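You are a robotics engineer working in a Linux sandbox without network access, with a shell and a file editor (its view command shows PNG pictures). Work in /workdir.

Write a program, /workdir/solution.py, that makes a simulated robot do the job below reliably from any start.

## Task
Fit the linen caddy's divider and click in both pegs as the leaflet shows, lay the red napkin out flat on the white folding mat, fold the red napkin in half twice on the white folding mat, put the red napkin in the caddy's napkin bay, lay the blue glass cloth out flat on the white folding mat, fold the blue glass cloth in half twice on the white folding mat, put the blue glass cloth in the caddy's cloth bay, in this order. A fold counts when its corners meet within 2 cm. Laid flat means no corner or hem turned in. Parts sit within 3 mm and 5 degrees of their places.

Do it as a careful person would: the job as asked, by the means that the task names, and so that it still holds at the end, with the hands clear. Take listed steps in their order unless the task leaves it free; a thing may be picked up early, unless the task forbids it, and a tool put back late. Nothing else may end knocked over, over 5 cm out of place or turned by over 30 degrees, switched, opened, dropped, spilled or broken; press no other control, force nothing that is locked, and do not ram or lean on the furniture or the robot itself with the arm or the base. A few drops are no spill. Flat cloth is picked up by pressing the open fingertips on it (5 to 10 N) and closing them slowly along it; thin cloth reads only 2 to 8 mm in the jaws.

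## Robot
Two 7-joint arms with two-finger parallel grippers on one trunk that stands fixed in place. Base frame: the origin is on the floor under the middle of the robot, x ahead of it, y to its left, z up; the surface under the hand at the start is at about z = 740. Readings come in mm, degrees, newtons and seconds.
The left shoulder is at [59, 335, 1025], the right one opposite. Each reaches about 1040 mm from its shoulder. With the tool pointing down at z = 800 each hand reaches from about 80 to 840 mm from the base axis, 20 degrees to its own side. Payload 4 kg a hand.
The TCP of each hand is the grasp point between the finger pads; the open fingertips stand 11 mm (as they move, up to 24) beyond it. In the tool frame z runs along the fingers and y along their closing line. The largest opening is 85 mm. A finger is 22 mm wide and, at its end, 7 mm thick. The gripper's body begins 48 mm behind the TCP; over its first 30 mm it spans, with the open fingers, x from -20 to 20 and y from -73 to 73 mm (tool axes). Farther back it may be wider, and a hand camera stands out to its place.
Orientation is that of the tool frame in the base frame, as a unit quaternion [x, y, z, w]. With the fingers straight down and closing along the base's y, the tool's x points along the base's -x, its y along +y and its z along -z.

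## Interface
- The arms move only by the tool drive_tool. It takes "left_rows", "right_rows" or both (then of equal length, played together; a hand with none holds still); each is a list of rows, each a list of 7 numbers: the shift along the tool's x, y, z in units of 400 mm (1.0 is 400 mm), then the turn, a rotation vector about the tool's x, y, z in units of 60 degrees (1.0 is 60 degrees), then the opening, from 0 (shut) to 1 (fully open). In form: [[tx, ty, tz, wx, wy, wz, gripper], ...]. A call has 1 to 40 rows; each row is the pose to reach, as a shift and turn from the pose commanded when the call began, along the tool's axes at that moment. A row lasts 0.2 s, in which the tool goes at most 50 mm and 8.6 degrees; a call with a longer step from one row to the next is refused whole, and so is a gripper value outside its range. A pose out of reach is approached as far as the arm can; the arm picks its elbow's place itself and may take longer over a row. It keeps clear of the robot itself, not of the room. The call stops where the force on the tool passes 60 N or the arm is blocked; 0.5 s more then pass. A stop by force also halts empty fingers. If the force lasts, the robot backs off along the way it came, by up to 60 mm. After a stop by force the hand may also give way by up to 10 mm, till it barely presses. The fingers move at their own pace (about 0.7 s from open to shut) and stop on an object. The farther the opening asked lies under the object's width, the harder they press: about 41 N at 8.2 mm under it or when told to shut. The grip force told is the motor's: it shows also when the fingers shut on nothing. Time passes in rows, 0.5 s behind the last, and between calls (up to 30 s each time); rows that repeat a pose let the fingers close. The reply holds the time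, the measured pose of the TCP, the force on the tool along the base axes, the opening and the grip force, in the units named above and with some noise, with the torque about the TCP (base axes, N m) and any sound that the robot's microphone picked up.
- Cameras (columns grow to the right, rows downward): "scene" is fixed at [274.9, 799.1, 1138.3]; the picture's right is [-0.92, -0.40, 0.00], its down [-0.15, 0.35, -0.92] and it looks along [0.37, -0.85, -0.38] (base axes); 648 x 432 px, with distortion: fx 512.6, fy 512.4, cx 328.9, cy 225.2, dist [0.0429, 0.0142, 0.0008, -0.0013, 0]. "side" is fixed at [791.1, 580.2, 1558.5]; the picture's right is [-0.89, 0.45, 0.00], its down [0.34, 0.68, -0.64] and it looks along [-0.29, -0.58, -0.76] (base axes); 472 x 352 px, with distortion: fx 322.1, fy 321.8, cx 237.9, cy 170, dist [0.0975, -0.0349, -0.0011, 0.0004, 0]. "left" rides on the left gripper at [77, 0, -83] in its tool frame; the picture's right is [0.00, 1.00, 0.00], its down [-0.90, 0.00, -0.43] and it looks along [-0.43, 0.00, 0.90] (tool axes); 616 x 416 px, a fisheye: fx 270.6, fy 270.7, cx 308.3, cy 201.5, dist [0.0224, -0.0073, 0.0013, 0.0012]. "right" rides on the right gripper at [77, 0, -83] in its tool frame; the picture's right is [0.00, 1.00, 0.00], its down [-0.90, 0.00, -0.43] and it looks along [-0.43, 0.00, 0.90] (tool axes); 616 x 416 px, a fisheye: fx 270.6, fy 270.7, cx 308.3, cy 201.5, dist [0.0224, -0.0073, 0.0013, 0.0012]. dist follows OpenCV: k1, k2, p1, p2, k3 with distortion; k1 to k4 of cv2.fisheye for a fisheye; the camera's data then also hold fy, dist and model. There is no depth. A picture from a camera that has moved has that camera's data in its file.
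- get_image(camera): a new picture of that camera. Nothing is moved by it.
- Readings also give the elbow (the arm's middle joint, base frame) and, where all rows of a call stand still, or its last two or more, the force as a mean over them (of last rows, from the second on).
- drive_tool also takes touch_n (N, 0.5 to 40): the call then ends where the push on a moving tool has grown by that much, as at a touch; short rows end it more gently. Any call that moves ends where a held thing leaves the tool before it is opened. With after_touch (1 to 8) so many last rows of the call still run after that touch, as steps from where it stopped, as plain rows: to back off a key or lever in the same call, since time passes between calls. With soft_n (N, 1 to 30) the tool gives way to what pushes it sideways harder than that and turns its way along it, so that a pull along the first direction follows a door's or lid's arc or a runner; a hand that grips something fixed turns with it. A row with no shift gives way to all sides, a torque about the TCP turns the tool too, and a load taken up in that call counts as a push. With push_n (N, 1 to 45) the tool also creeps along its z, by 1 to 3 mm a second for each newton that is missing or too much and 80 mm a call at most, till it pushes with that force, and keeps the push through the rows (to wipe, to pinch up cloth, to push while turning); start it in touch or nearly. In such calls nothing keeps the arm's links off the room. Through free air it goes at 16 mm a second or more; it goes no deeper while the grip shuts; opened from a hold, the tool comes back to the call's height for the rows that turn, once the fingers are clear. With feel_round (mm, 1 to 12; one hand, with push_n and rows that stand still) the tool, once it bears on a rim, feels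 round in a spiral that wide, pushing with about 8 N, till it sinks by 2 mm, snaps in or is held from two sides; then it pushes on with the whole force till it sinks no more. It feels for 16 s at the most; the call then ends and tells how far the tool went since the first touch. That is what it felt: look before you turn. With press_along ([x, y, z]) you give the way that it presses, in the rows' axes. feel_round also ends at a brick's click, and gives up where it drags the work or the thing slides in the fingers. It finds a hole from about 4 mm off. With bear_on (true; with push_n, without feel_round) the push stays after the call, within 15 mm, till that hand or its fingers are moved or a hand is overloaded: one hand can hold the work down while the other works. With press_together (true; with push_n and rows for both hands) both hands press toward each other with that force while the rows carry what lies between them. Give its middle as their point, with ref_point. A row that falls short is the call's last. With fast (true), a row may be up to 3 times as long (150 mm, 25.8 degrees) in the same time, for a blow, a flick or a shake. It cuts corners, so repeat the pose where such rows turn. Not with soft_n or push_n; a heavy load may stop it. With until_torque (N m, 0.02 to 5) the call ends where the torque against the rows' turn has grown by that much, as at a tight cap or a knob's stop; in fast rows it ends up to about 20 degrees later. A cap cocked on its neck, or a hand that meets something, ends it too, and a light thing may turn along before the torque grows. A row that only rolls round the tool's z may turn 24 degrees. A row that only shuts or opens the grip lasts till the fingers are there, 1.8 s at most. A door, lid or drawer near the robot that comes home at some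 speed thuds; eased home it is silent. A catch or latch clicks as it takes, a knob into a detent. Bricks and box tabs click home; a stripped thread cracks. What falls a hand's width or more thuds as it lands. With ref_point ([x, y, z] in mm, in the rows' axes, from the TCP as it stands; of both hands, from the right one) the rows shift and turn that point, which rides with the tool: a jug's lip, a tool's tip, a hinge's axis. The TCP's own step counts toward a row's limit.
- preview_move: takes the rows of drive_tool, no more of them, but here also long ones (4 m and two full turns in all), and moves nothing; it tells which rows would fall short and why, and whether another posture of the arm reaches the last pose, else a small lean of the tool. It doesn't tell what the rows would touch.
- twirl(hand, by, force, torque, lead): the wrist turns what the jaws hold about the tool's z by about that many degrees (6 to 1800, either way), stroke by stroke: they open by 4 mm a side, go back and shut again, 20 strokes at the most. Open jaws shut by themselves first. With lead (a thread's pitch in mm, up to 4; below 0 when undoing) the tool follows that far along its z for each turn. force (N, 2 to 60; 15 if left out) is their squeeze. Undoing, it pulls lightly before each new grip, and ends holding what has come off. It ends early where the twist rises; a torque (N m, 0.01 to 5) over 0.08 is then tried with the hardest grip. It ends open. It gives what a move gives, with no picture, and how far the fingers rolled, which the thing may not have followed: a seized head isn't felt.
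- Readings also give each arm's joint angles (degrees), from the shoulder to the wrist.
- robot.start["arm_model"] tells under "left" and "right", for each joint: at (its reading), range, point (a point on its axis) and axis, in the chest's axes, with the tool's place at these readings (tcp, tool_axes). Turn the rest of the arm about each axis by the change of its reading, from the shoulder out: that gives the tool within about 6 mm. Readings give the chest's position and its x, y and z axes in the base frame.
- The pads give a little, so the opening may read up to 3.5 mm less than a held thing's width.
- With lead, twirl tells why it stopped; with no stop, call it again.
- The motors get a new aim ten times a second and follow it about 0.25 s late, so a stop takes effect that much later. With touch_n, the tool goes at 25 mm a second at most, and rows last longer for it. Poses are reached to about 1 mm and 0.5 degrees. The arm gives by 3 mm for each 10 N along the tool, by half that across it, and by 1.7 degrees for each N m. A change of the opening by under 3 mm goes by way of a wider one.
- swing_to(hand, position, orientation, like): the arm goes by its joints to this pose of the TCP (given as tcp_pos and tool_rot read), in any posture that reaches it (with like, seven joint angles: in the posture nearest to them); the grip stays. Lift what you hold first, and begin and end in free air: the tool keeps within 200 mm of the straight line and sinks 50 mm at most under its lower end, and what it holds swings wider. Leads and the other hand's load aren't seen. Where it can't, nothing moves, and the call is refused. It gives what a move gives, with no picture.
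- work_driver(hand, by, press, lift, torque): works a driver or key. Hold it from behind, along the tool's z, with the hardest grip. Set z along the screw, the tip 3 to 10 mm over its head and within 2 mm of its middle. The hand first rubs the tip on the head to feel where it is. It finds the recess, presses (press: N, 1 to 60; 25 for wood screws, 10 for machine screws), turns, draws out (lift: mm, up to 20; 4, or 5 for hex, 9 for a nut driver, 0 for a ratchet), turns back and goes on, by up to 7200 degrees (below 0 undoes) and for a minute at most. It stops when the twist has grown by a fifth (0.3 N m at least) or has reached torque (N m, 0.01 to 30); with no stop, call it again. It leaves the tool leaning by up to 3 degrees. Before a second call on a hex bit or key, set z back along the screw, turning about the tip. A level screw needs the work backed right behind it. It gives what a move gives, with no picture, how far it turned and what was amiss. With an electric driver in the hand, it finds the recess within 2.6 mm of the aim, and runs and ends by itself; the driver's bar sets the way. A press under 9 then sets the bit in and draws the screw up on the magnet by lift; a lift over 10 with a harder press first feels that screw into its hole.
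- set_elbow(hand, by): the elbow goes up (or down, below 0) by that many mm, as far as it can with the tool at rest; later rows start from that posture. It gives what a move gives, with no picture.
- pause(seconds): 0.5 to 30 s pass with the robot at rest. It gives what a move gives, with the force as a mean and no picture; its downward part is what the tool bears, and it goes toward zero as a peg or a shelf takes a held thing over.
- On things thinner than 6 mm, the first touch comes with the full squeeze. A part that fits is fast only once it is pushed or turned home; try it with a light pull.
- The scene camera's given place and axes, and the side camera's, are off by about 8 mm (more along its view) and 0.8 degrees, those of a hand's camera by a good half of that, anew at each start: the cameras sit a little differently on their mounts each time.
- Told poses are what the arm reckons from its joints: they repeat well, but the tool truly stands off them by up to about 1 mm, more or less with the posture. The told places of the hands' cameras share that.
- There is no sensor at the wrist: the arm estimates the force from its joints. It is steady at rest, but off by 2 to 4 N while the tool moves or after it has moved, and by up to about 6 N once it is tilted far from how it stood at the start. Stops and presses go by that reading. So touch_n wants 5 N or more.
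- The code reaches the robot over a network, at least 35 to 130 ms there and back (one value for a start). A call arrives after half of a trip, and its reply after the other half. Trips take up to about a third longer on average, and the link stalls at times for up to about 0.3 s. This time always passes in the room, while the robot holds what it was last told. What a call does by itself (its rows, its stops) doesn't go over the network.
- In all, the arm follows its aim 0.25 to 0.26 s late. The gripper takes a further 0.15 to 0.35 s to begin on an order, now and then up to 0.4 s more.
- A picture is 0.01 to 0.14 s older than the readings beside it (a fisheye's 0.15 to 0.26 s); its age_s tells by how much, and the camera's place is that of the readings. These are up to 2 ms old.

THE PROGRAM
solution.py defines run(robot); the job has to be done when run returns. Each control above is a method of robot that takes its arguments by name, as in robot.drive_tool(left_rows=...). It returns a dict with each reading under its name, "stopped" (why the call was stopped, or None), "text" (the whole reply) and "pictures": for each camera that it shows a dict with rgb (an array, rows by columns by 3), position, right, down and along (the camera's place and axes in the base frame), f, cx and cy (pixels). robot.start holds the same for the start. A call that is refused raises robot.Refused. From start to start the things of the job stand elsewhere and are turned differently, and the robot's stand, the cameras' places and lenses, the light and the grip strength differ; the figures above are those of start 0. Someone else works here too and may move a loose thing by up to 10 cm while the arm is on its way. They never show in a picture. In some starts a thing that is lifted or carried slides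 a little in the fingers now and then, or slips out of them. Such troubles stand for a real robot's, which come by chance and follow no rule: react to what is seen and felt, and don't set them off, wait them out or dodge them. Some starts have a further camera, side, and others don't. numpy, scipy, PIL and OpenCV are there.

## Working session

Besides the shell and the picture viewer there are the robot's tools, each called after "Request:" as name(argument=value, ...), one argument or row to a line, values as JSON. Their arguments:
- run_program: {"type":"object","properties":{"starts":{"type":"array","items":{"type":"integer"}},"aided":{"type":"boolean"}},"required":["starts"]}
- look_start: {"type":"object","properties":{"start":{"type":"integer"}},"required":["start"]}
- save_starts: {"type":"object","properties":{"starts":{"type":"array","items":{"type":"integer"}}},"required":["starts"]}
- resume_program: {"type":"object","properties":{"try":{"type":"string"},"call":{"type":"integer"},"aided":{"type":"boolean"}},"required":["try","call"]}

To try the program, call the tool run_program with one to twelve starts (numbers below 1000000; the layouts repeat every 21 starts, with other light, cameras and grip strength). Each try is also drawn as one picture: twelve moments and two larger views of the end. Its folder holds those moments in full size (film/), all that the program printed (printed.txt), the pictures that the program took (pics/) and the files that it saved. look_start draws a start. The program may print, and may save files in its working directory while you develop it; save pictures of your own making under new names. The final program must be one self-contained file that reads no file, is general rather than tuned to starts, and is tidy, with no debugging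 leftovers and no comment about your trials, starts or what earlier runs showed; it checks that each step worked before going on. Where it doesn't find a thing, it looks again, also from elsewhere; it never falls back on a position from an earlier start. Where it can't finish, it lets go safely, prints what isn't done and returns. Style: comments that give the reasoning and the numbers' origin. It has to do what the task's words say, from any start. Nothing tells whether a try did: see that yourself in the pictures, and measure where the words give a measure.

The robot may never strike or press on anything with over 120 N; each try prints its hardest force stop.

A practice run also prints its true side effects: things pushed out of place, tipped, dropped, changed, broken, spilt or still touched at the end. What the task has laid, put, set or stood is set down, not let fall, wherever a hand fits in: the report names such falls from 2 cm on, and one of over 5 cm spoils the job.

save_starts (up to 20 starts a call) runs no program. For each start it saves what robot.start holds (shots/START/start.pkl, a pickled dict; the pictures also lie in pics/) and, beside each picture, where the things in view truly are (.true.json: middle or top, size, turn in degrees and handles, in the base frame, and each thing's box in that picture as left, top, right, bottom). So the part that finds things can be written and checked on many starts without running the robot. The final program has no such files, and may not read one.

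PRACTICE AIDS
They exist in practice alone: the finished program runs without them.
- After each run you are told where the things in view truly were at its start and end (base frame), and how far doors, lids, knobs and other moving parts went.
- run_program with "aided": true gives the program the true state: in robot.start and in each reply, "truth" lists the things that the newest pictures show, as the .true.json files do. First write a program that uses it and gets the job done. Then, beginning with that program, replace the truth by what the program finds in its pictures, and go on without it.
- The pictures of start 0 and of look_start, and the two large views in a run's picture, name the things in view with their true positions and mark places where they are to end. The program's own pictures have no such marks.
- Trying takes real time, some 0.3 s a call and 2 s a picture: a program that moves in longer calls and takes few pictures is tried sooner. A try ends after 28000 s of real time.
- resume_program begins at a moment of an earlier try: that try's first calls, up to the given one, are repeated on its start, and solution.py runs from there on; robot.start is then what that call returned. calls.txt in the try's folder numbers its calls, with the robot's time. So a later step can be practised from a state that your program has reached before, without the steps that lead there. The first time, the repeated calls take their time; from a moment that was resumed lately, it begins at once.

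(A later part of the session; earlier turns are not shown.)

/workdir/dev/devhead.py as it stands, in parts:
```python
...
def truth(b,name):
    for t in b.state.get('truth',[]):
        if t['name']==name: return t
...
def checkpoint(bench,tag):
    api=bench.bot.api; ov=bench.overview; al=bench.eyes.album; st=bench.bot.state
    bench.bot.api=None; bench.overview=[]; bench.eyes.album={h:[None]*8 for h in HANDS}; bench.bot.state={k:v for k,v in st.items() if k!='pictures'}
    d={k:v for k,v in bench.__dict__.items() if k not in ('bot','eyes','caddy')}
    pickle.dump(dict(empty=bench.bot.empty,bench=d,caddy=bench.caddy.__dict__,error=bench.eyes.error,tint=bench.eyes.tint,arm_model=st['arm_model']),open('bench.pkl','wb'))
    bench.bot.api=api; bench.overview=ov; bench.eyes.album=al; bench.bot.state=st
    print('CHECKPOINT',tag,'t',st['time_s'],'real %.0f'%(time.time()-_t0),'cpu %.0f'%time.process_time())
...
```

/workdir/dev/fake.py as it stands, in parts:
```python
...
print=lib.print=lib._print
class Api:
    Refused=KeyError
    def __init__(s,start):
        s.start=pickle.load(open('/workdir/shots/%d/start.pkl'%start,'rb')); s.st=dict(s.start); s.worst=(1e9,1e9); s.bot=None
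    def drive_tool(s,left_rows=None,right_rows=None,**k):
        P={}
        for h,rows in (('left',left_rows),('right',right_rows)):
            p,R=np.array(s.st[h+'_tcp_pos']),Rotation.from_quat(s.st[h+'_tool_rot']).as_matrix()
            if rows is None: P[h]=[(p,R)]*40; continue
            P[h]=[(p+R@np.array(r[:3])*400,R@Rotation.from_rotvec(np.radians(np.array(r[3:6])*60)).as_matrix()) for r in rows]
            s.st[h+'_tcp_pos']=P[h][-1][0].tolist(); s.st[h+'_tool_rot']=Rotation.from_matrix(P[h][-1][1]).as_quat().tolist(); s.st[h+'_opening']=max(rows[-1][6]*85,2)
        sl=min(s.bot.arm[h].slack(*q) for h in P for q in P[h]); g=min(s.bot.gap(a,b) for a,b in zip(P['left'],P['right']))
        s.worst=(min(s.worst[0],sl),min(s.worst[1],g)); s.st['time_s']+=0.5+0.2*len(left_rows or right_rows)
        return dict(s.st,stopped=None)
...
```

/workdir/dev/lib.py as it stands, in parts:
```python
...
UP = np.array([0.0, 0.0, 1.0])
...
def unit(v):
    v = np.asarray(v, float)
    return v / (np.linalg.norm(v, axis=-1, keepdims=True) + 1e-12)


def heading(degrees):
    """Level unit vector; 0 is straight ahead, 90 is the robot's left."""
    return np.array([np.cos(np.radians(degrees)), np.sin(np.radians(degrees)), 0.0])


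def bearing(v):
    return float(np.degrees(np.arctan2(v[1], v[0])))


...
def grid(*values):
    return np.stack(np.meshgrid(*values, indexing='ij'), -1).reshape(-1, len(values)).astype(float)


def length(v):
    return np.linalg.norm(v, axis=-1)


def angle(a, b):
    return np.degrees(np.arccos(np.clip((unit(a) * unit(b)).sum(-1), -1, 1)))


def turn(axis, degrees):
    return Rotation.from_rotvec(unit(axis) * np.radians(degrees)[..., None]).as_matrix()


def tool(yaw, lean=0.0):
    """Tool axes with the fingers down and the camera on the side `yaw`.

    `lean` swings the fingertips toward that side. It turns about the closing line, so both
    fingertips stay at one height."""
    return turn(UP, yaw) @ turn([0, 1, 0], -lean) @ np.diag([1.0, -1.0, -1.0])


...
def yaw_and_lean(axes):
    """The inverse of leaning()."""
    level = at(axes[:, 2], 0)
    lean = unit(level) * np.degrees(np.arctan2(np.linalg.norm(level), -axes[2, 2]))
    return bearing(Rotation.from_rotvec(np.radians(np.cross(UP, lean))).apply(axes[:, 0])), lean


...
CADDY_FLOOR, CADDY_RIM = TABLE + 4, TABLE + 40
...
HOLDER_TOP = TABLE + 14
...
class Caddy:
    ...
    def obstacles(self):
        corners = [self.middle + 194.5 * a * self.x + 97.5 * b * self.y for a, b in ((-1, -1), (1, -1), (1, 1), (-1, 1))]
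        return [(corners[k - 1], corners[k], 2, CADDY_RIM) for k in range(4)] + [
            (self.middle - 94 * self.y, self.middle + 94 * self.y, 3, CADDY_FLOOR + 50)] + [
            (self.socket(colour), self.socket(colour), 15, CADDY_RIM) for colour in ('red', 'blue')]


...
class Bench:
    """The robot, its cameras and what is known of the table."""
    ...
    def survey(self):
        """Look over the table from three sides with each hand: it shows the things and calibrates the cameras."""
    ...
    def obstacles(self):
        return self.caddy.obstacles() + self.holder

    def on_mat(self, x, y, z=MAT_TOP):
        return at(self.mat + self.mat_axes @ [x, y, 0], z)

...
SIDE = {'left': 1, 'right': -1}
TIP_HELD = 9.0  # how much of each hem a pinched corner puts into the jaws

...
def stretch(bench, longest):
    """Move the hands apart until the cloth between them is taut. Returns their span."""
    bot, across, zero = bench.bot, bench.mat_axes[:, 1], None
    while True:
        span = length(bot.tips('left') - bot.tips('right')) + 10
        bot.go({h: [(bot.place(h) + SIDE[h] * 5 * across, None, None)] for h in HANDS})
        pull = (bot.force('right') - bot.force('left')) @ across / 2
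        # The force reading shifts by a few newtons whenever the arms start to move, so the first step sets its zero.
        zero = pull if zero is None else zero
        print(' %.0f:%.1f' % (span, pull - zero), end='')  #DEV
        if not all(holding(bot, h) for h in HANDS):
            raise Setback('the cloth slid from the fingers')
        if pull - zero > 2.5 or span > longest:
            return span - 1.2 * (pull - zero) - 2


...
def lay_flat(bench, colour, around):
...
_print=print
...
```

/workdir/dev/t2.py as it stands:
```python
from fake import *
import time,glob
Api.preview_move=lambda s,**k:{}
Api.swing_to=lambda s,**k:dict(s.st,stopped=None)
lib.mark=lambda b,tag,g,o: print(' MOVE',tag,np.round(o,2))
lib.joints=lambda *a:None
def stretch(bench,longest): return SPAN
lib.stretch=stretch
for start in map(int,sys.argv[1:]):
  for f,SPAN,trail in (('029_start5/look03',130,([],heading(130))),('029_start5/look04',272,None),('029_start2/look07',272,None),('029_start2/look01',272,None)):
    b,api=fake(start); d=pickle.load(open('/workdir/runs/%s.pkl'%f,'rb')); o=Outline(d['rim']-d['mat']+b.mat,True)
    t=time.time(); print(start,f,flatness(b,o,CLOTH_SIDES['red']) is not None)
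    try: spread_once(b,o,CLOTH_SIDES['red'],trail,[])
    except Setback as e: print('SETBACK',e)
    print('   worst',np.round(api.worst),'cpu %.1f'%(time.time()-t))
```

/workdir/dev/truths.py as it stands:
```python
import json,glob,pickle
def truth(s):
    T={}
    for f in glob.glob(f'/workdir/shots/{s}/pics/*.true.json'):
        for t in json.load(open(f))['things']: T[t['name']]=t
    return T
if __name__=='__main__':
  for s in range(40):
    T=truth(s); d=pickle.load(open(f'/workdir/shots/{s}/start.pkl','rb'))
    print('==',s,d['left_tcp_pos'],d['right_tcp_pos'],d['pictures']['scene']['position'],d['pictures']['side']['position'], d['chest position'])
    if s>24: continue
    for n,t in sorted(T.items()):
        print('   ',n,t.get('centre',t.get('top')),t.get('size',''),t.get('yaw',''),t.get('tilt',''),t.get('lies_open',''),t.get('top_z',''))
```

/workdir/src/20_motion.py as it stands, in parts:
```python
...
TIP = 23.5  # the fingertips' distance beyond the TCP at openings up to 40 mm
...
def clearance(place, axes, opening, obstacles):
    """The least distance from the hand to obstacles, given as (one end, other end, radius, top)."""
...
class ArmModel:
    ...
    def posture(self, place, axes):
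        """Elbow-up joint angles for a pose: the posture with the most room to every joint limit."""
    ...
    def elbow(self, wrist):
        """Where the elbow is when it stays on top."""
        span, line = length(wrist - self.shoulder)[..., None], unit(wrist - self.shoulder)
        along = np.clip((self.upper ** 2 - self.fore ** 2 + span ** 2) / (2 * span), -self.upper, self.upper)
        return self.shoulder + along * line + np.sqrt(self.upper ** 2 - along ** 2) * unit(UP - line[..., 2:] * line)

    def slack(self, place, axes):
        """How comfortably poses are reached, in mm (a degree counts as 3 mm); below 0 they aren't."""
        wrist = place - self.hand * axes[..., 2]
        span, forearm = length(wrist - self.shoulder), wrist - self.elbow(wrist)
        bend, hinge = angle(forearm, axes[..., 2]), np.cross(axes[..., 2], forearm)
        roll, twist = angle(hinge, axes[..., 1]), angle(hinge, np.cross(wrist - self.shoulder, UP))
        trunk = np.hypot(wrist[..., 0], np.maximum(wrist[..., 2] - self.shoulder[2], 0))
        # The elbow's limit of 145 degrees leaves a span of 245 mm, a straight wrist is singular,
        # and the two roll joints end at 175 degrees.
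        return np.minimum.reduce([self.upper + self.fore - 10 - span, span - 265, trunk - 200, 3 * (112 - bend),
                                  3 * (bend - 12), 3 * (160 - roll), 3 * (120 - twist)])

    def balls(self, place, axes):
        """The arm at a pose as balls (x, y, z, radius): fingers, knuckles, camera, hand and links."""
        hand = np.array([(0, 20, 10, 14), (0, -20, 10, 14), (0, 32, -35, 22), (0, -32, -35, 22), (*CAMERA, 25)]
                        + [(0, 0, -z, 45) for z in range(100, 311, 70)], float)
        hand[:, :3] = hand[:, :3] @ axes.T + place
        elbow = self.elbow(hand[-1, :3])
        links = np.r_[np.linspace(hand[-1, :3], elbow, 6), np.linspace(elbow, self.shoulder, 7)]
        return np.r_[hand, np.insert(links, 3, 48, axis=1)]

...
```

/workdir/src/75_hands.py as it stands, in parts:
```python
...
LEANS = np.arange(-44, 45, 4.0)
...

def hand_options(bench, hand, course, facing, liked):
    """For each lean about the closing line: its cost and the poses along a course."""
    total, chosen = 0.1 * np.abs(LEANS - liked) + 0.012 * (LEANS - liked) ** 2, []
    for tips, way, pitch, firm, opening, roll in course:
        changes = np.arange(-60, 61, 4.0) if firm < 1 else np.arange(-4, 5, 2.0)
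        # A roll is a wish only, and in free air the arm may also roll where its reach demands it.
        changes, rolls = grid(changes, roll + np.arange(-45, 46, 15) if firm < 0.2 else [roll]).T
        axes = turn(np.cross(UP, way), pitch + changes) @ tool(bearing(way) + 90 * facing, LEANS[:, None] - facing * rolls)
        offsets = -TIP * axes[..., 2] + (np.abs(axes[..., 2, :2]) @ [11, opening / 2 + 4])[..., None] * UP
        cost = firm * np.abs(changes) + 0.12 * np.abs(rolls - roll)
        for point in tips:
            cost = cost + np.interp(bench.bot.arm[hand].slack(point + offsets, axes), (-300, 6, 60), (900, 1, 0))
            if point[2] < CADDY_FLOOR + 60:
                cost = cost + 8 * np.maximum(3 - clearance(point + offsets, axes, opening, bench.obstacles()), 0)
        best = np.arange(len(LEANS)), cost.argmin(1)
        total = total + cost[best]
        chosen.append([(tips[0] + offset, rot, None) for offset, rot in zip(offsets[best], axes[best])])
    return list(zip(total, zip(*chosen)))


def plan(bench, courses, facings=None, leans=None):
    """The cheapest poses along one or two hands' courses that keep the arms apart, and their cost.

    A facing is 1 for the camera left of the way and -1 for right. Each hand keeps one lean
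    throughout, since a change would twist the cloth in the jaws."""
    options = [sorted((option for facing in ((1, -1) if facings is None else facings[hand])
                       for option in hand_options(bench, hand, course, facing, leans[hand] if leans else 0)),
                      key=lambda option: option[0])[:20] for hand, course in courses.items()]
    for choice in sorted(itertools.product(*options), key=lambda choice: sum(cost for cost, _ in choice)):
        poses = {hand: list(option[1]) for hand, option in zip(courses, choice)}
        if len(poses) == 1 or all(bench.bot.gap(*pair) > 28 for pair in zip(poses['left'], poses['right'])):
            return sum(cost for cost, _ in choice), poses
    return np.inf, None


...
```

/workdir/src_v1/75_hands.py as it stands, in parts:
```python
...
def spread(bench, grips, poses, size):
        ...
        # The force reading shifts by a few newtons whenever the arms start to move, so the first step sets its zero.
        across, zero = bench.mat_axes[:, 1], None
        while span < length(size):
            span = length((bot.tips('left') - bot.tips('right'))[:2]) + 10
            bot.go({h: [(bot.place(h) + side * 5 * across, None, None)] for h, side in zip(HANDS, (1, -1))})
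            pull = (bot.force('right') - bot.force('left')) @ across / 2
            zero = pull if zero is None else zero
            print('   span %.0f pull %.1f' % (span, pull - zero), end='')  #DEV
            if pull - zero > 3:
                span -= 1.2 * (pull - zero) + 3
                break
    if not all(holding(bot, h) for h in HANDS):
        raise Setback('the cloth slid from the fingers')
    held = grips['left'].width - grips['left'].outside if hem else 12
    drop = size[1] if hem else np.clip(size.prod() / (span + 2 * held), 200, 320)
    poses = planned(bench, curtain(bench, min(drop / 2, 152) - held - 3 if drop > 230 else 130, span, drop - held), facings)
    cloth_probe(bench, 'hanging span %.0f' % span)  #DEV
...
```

```bash
cd /workdir; python3 - <<'EOF'
p='/workdir/src/10_geometry.py'; s=open(p).read()
s=s.replace("""    return Rotation.from_rotvec(unit(axis) * np.radians(degrees)[..., None]).as_matrix()
""","""    cross, radians = np.cross(np.eye(3), unit(axis)), np.radians(degrees)[..., None, None]
    return np.eye(3) + np.sin(radians) * cross + (1 - np.cos(radians)) * (cross @ cross)
""")
open(p,'w').write(s)
p='/workdir/src/80_cloth.py'; s=open(p).read()
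s=s.replace("TIP_HELD = 9.0","TIP_HELD = 12.0").replace("pull - zero > 2.5","pull - zero > 3")
open(p,'w').write(s)
EOF
dev/mk.sh; cd dev; python3 -c "
from lib import *
import lib
lib._print(np.abs(turn([1,2,3],40.)-Rotation.from_rotvec(unit([1,2,3])*np.radians(40)).as_matrix()).max())"; python3 t2.py 0 1 5 11 16 2>&1 | grep -v -E "pinched|PREVIEW|flat\?" | paste -s | sed 's/cpu \([0-9.]*\)/cpu \1\n/g' | cut -c1-260
```

```text
2.3869795029440866e-14
0 029_start5/look03 False	 MOVE pair 0.69 [0.8 0.8]	  lays [(35, 137.0), (-35, 99.0), (145, 47.0), (-145, 18.0)] flip to -1.0	   worst [-44.  30.] cpu 0.5
	0 029_start5/look04 False	 MOVE pair 0.37 [0.3 0.6]	  lays [(0, 15.0), (-180, 33.0)] flip to 1.0	   worst [ 14. 128.] cpu 0.3
	0 029_start2/look07 True	 MOVE pair 0.78 [0.8 0.8]	  lays [(0, 17.0), (-180, 30.0)] flip to 1.0	   worst [ 8. 29.] cpu 0.4
	0 029_start2/look01 False	 MOVE drag [0.1]	   worst [ 19. 336.] cpu 0.4
	1 029_start5/look03 False	 MOVE pair 0.69 [0.8 0.8]	  lays [(35, 137.0), (-35, 94.0), (145, 60.0), (-145, 32.0)] flip to -1.0	   worst [-53.  27.] cpu 0.5
	1 029_start5/look04 False	 MOVE pair 0.37 [0.3 0.6]	  lays [(0, 9.0), (-180, 48.0)] flip to 1.0	   worst [ 13. 128.] cpu 0.3
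	1 029_start2/look07 True	 MOVE pair 0.78 [0.8 0.8]	  lays [(0, 17.0), (-180, 40.0)] flip to -1.0	   worst [ 13. 136.] cpu 0.7
	1 029_start2/look01 False	 MOVE drag [0.1]	   worst [ 27. 378.] cpu 0.5
	5 029_start5/look03 False	 MOVE pair 0.69 [0.8 0.8]	  lays [(35, 150.0), (-35, 118.0), (145, 53.0), (-145, 14.0)] flip to -1.0	   worst [-58.  30.] cpu 0.5
	5 029_start5/look04 False	 MOVE pair 0.37 [0.3 0.6]	  lays [(0, 28.0), (-180, 21.0)] flip to 1.0	   worst [  7. 102.] cpu 0.3
	5 029_start2/look07 True	 MOVE pair 0.78 [0.8 0.8]	  lays [(0, 33.0), (-180, 18.0)] flip to -1.0	   worst [-54.  95.] cpu 1.1
	5 029_start2/look01 False	 MOVE drag [0.1]	   worst [ 14. 485.] cpu 0.4
	11 029_start5/look03 False	 MOVE pair 0.69 [0.8 0.8]	  lays [(35, 152.0), (-35, 112.0), (145, 42.0), (-145, 18.0)] flip to -1.0	   worst [-58.  24.] cpu 0.5
	11 029_start5/look04 False	 MOVE pair 0.37 [0.3 0.6]	  lays [(0, 34.0), (-180, 18.0)] flip to 1.0	   worst [-60. 116.] cpu 0.3
	11 029_start2/look07 True	 MOVE pair 0.78 [0.8 0.8]	  lays [(0, 38.0), (-180, 8.0)] flip to -1.0	   worst [-49. 101.] cpu 0.6
	11 029_start2/look01 False	 MOVE drag [0.1]	   worst [ 19. 383.] cpu 0.4
	16 029_start5/look03 False	 MOVE pair 0.69 [0.8 0.8]	  lays [(35, 133.0), (-35, 96.0), (145, 52.0), (-145, 27.0)] flip to -1.0	   worst [-55.  29.] cpu 0.6
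	16 029_start5/look04 False	 MOVE pair 0.37 [0.3 0.6]	  lays [(0, 7.0), (-180, 55.0)] flip to 1.0	   worst [  8. 122.] cpu 0.3
	16 029_start2/look07 True	 MOVE pair 0.78 [0.8 0.8]	  lays [(0, 9.0), (-180, 56.0)] flip to 1.0	   worst [ 8. 37.] cpu 0.4
	16 029_start2/look01 False	 MOVE drag [0.1]	   worst [ 13. 275.] cpu 0.4
```

```bash
cd /workdir/dev; python3 - <<'EOF'
p='fake.py'; s=open(p).read()
s=s.replace("        s.worst=(min(","""        if sl<-10 and VERB[0]:
            import traceback
            h,k=min(((h,k) for h in P for k in range(len(P[h]))),key=lambda a:s.bot.arm[a[0]].slack(*P[a[0]][a[1]]))
            y,l=yaw_and_lean(P[h][k][1]); print('   slack',round(sl),h,k,len(P[h]),P[h][k][0].round(),round(y),l[:2].round(),[f.name+':%d'%f.lineno for f in traceback.extract_stack()[-5:-2]],s.bot.arm[h].posture(*P[h][k]).round())
        s.worst=(min(""").replace("class Api:","VERB=[True]\nclass Api:")
open(p,'w').write(s)
EOF
python3 t2.py 11 2>&1 | grep -v -E "pinched|PREVIEW|flat\?" | cut -c1-260
```

```text
11 029_start5/look03 False
 MOVE pair 0.69 [0.8 0.8]
  lays [(35, 152.0), (-35, 112.0), (145, 42.0), (-145, 18.0)] flip to -1.0
   slack -58 right 15 20 [ 562. -152.  819.] 148 [ 0. 32.] ['spread_once:1500', 'spread:1416', 'go:343'] [  1.  45.   0.  95. -45.  49. 175.]
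   worst [-58.  24.] cpu 0.5
11 029_start5/look04 False
 MOVE pair 0.37 [0.3 0.6]
  lays [(0, 34.0), (-180, 18.0)] flip to 1.0
   slack -60 left 14 19 [504. 112. 820.] -114 [ 15. -28.] ['spread_once:1500', 'spread:1416', 'go:343'] [ 11.  35.   0. 120. -82.  24. 175.]
   worst [-60. 116.] cpu 0.3
11 029_start2/look07 True
 MOVE pair 0.78 [0.8 0.8]
  lays [(0, 38.0), (-180, 8.0)] flip to -1.0
   slack -49 right 15 20 [ 501. -182.  816.] 116 [14. 27.] ['spread_once:1500', 'spread:1416', 'go:343'] [  1.  35.   0. 121. -74.  28. 175.]
   worst [-49. 101.] cpu 0.6
11 029_start2/look01 False
 MOVE drag [0.1]
   worst [ 19. 383.] cpu 0.4
```

```bash
cd /workdir; python3 - <<'EOF'
p='/workdir/src/20_motion.py'; s=open(p).read()
a=s.index("    def slack(self, place, axes):"); b=s.index("    def balls(")
s=s[:a]+'''    def wrist(self, place, axes):
        """The wrist's place and the angles of its three joints, the first of them without its sign."""
        wrist = place - self.hand * axes[..., 2]
        forearm = wrist - self.elbow(wrist)
        hinge = np.cross(axes[..., 2], forearm)
        return (wrist, angle(hinge, np.cross(wrist - self.shoulder, UP)), angle(forearm, axes[..., 2]),
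                np.degrees(np.arctan2((hinge * axes[..., 0]).sum(-1), (hinge * axes[..., 1]).sum(-1))))

    def slack(self, place, axes):
        """How comfortably poses are reached, in mm (a degree counts as 3 mm); below 0 they aren't."""
        wrist, twist, bend, roll = self.wrist(place, axes)
        span, trunk = length(wrist - self.shoulder), np.hypot(wrist[..., 0], np.maximum(wrist[..., 2] - self.shoulder[2], 0))
        # The elbow's limit of 145 degrees leaves a span of 245 mm, a straight wrist is singular,
        # and the two roll joints end at 175 degrees.
        return np.minimum.reduce([self.upper + self.fore - 10 - span, span - 265, trunk - 200, 3 * (112 - bend),
                                  3 * (bend - 12), 3 * (160 - np.abs(roll)), 3 * (120 - twist)])

'''+s[b:]
open(p,'w').write(s)
p='/workdir/src/75_hands.py'; s=open(p).read()
a=s.index("def hand_options("); b=s.index("def plan(")
s=s[:a]+'''def hand_options(bench, hand, course, facing, liked):
    """For each lean about the closing line: its cost and the poses along a course."""
    arm, every = bench.bot.arm[hand], np.arange(len(LEANS))
    total, chosen, wound = 0.1 * np.abs(LEANS - liked) + 0.012 * (LEANS - liked) ** 2, [], None
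    for tips, way, pitch, firm, opening, roll in course:
        # Only in free air may the hand roll otherwise than wished.
        changes, rolls = grid(np.arange(-60, 61, 5) if firm < 1 else np.arange(-4, 5, 2),
                              roll + np.arange(-45, 46, 15) if firm < 0.3 else [roll]).T
        axes = turn(np.cross(UP, way), pitch + changes) @ tool(bearing(way) + 90 * facing, LEANS[:, None] - facing * rolls)
        offsets = -TIP * axes[..., 2] + (np.abs(axes[..., 2, :2]) @ [11, opening / 2 + 4])[..., None] * UP
        cost = firm * np.abs(changes) + 0.12 * np.abs(rolls - roll)
        for point in tips:
            cost = cost + np.interp(arm.slack(point + offsets, axes), (-300, 6, 60), (900, 1, 0))
            if point[2] < CADDY_FLOOR + 60:
                cost = cost + 8 * np.maximum(3 - clearance(point + offsets, axes, opening, bench.obstacles()), 0)
        # The last joint can't pass from one of its ends to the other.
        last_joint = arm.wrist(tips[0] + offsets, axes)[3]
        if wound is not None:
            cost = cost + np.maximum(np.abs(last_joint - wound[:, None]) - 100, 0)
        best = every, cost.argmin(1)
        total, wound = total + cost[best], last_joint[best]
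        chosen.append([(tips[0] + offset, rot, None) for offset, rot in zip(offsets[best], axes[best])])
    return list(zip(total, zip(*chosen)))


'''+s[b:]
open(p,'w').write(s)
EOF
cat > dev/e28.py <<'EOF'
import re
def run(robot):
    print(os.getcwd())
    bench=Bench(robot); bench.survey()
    t=truth(bench.bot,'parts holder') or [x for x in robot.start['truth'] if x['name']=='parts holder'][0]; c=np.array(t['centre']); a=heading(t['yaw'])
    bench.holder=[(c-75*a,c+75*a,35,HOLDER_TOP),(c+[17,0,0]-94*a,c+[17,0,0]+94*a,12,804)]
    n=START()
    bench.colour=colour='blue' if n>=21 else 'red'
    try: lay_flat(bench,colour,bench.on_mat(0,-350))
    except Setback as e: print('SETBACK',e)
    checkpoint(bench,'end')
EOF
cat >> dev/devhead.py <<'EOF'
def START():
    import re
    m=re.search(r'start(\d+)',os.getcwd()); return int(m.group(1)) if m else -1
EOF
dev/mk.sh dev/e28.py; cd dev;  python3 t2.py 0 1 5 11 16 2>&1 | grep -v -E "pinched|PREVIEW|flat\?" | paste -s | sed 's/cpu \([0-9.]*\)/cpu \1\n/g' | cut -c1-360; grep -h -i -E "cwd|workdir" ../runs/*/printed.txt | head -3
```

```text
0 029_start5/look03 False	 MOVE pair 0.69 [0.8 0.8]	  lays [(35, 126.0), (-35, 98.0), (145, 50.0), (-145, 51.0)] flip to -1.0	   worst [ 9. 27.] cpu 0.8
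	0 029_start5/look04 False	 MOVE pair 0.37 [0.3 0.6]	  lays [(0, 15.0), (-180, 38.0)] flip to 1.0	   worst [ 14. 128.] cpu 0.4
	0 029_start2/look07 True	 MOVE pair 0.78 [0.8 0.8]	  lays [(0, 30.0), (-180, 55.0)] flip to 1.0	   worst [15. 39.] cpu 0.6
	0 029_start2/look01 False	 MOVE drag [0.1]	   worst [  7. 333.] cpu 0.4
	1 029_start5/look03 False	 MOVE pair 0.69 [0.8 0.8]	  lays [(35, 127.0), (-35, 93.0), (145, 85.0), (-145, 77.0)] flip to -1.0	   worst [ 2. 33.] cpu 0.9
	1 029_start5/look04 False	 MOVE pair 0.37 [0.3 0.6]	  lays [(0, 10.0), (-180, 49.0)] flip to 1.0	   worst [ 40. 128.] cpu 0.5
	1 029_start2/look07 True	 MOVE pair 0.78 [0.8 0.8]	  lays [(0, 18.0), (-180, 41.0)] flip to -1.0	   worst [ 44. 136.] cpu 0.8
	1 029_start2/look01 False	 MOVE drag [0.1]	   worst [ 27. 378.] cpu 0.4
	5 029_start5/look03 False	 MOVE pair 0.69 [0.8 0.8]	  lays [(35, 157.0), (-35, 116.0), (145, 57.0), (-145, 51.0)] flip to -1.0	   worst [ 5. 31.] cpu 0.9
	5 029_start5/look04 False	 MOVE pair 0.37 [0.3 0.6]	  lays [(0, 30.0), (-180, 22.0)] flip to 1.0	   worst [ 11. 108.] cpu 0.5
	5 029_start2/look07 True	 MOVE pair 0.78 [0.8 0.8]	  lays [(0, 33.0), (-180, 38.0)] flip to -1.0	   worst [10. 95.] cpu 1.3
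	5 029_start2/look01 False	 MOVE drag [0.1]	   worst [ 14. 485.] cpu 0.4
	11 029_start5/look03 False	 MOVE pair 0.69 [0.8 0.8]	  lays [(35, 149.0), (-35, 112.0), (145, 50.0), (-145, 48.0)] flip to -1.0	   worst [ 7. 22.] cpu 0.9
	11 029_start5/look04 False	 MOVE pair 0.37 [0.3 0.6]	  lays [(0, 33.0), (-180, 30.0)] flip to 1.0	   worst [  6. 116.] cpu 0.5
	11 029_start2/look07 True	 MOVE pair 0.78 [0.8 0.8]	  lays [(0, 38.0), (-180, 34.0)] flip to -1.0	   worst [  6. 101.] cpu 0.6
	11 029_start2/look01 False	 MOVE drag [0.1]	   worst [ 19. 383.] cpu 0.4
	16 029_start5/look03 False	 MOVE pair 0.69 [0.8 0.8]	  lays [(35, 126.0), (-35, 96.0), (145, 67.0), (-145, 61.0)] flip to -1.0	   worst [ 6. 31.] cpu 0.9
	16 029_start5/look04 False	 MOVE pair 0.37 [0.3 0.6]	  lays [(0, 8.0), (-180, 56.0)] flip to 1.0	   worst [ 11. 122.] cpu 0.5
	16 029_start2/look07 True	 MOVE pair 0.78 [0.8 0.8]	  lays [(0, 9.0), (-180, 56.0)] flip to 1.0	   worst [ 9. 37.] cpu 0.5
	16 029_start2/look01 False	 MOVE drag [0.1]	   worst [ 22. 277.] cpu 0.4

/workdir/runs/003_start0 True 2
```

```bash
cd /workdir; ls; ls src dev; wc -l src/*.py solution.py
```

```text
__pycache__
dev
log.txt
pics
runs
shots
solution.py
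src
src_v1
start0
view
dev:
__pycache__
base.py
cal.py
col.py
crop.py
crops.py
devhead.py
e1.py
e10.py
e11.py
e12.py
e13.py
e14.py
e15.py
e16.py
e17.py
e18.py
e19.py
e2.py
e20.py
e21.py
e22.py
e23.py
e24.py
e25.py
e26.py
e27.py
e28.py
e3.py
e4.py
e5.py
e6.py
e7.py
e8.py
e9.py
err024.pkl
fake.py
fing.py
k0.py
last.sh
lib.py
looks.py
looks.sh
mk.sh
mont.py
ov.py
prim.py
prim2.py
prim3.py
t1.py
t2.py
t3.py
tf.py
tf2.py
truths.py
x.sh

src:
10_geometry.py
20_motion.py
30_eyes.py
40_find.py
50_bench.py
60_parts.py
70_outline.py
75_hands.py
80_cloth.py
   118 src/10_geometry.py
   316 src/20_motion.py
   168 src/30_eyes.py
   183 src/40_find.py
    84 src/50_bench.py
   193 src/60_parts.py
   103 src/70_outline.py
   154 src/75_hands.py
   235 src/80_cloth.py
  1670 solution.py
  3224 total
```

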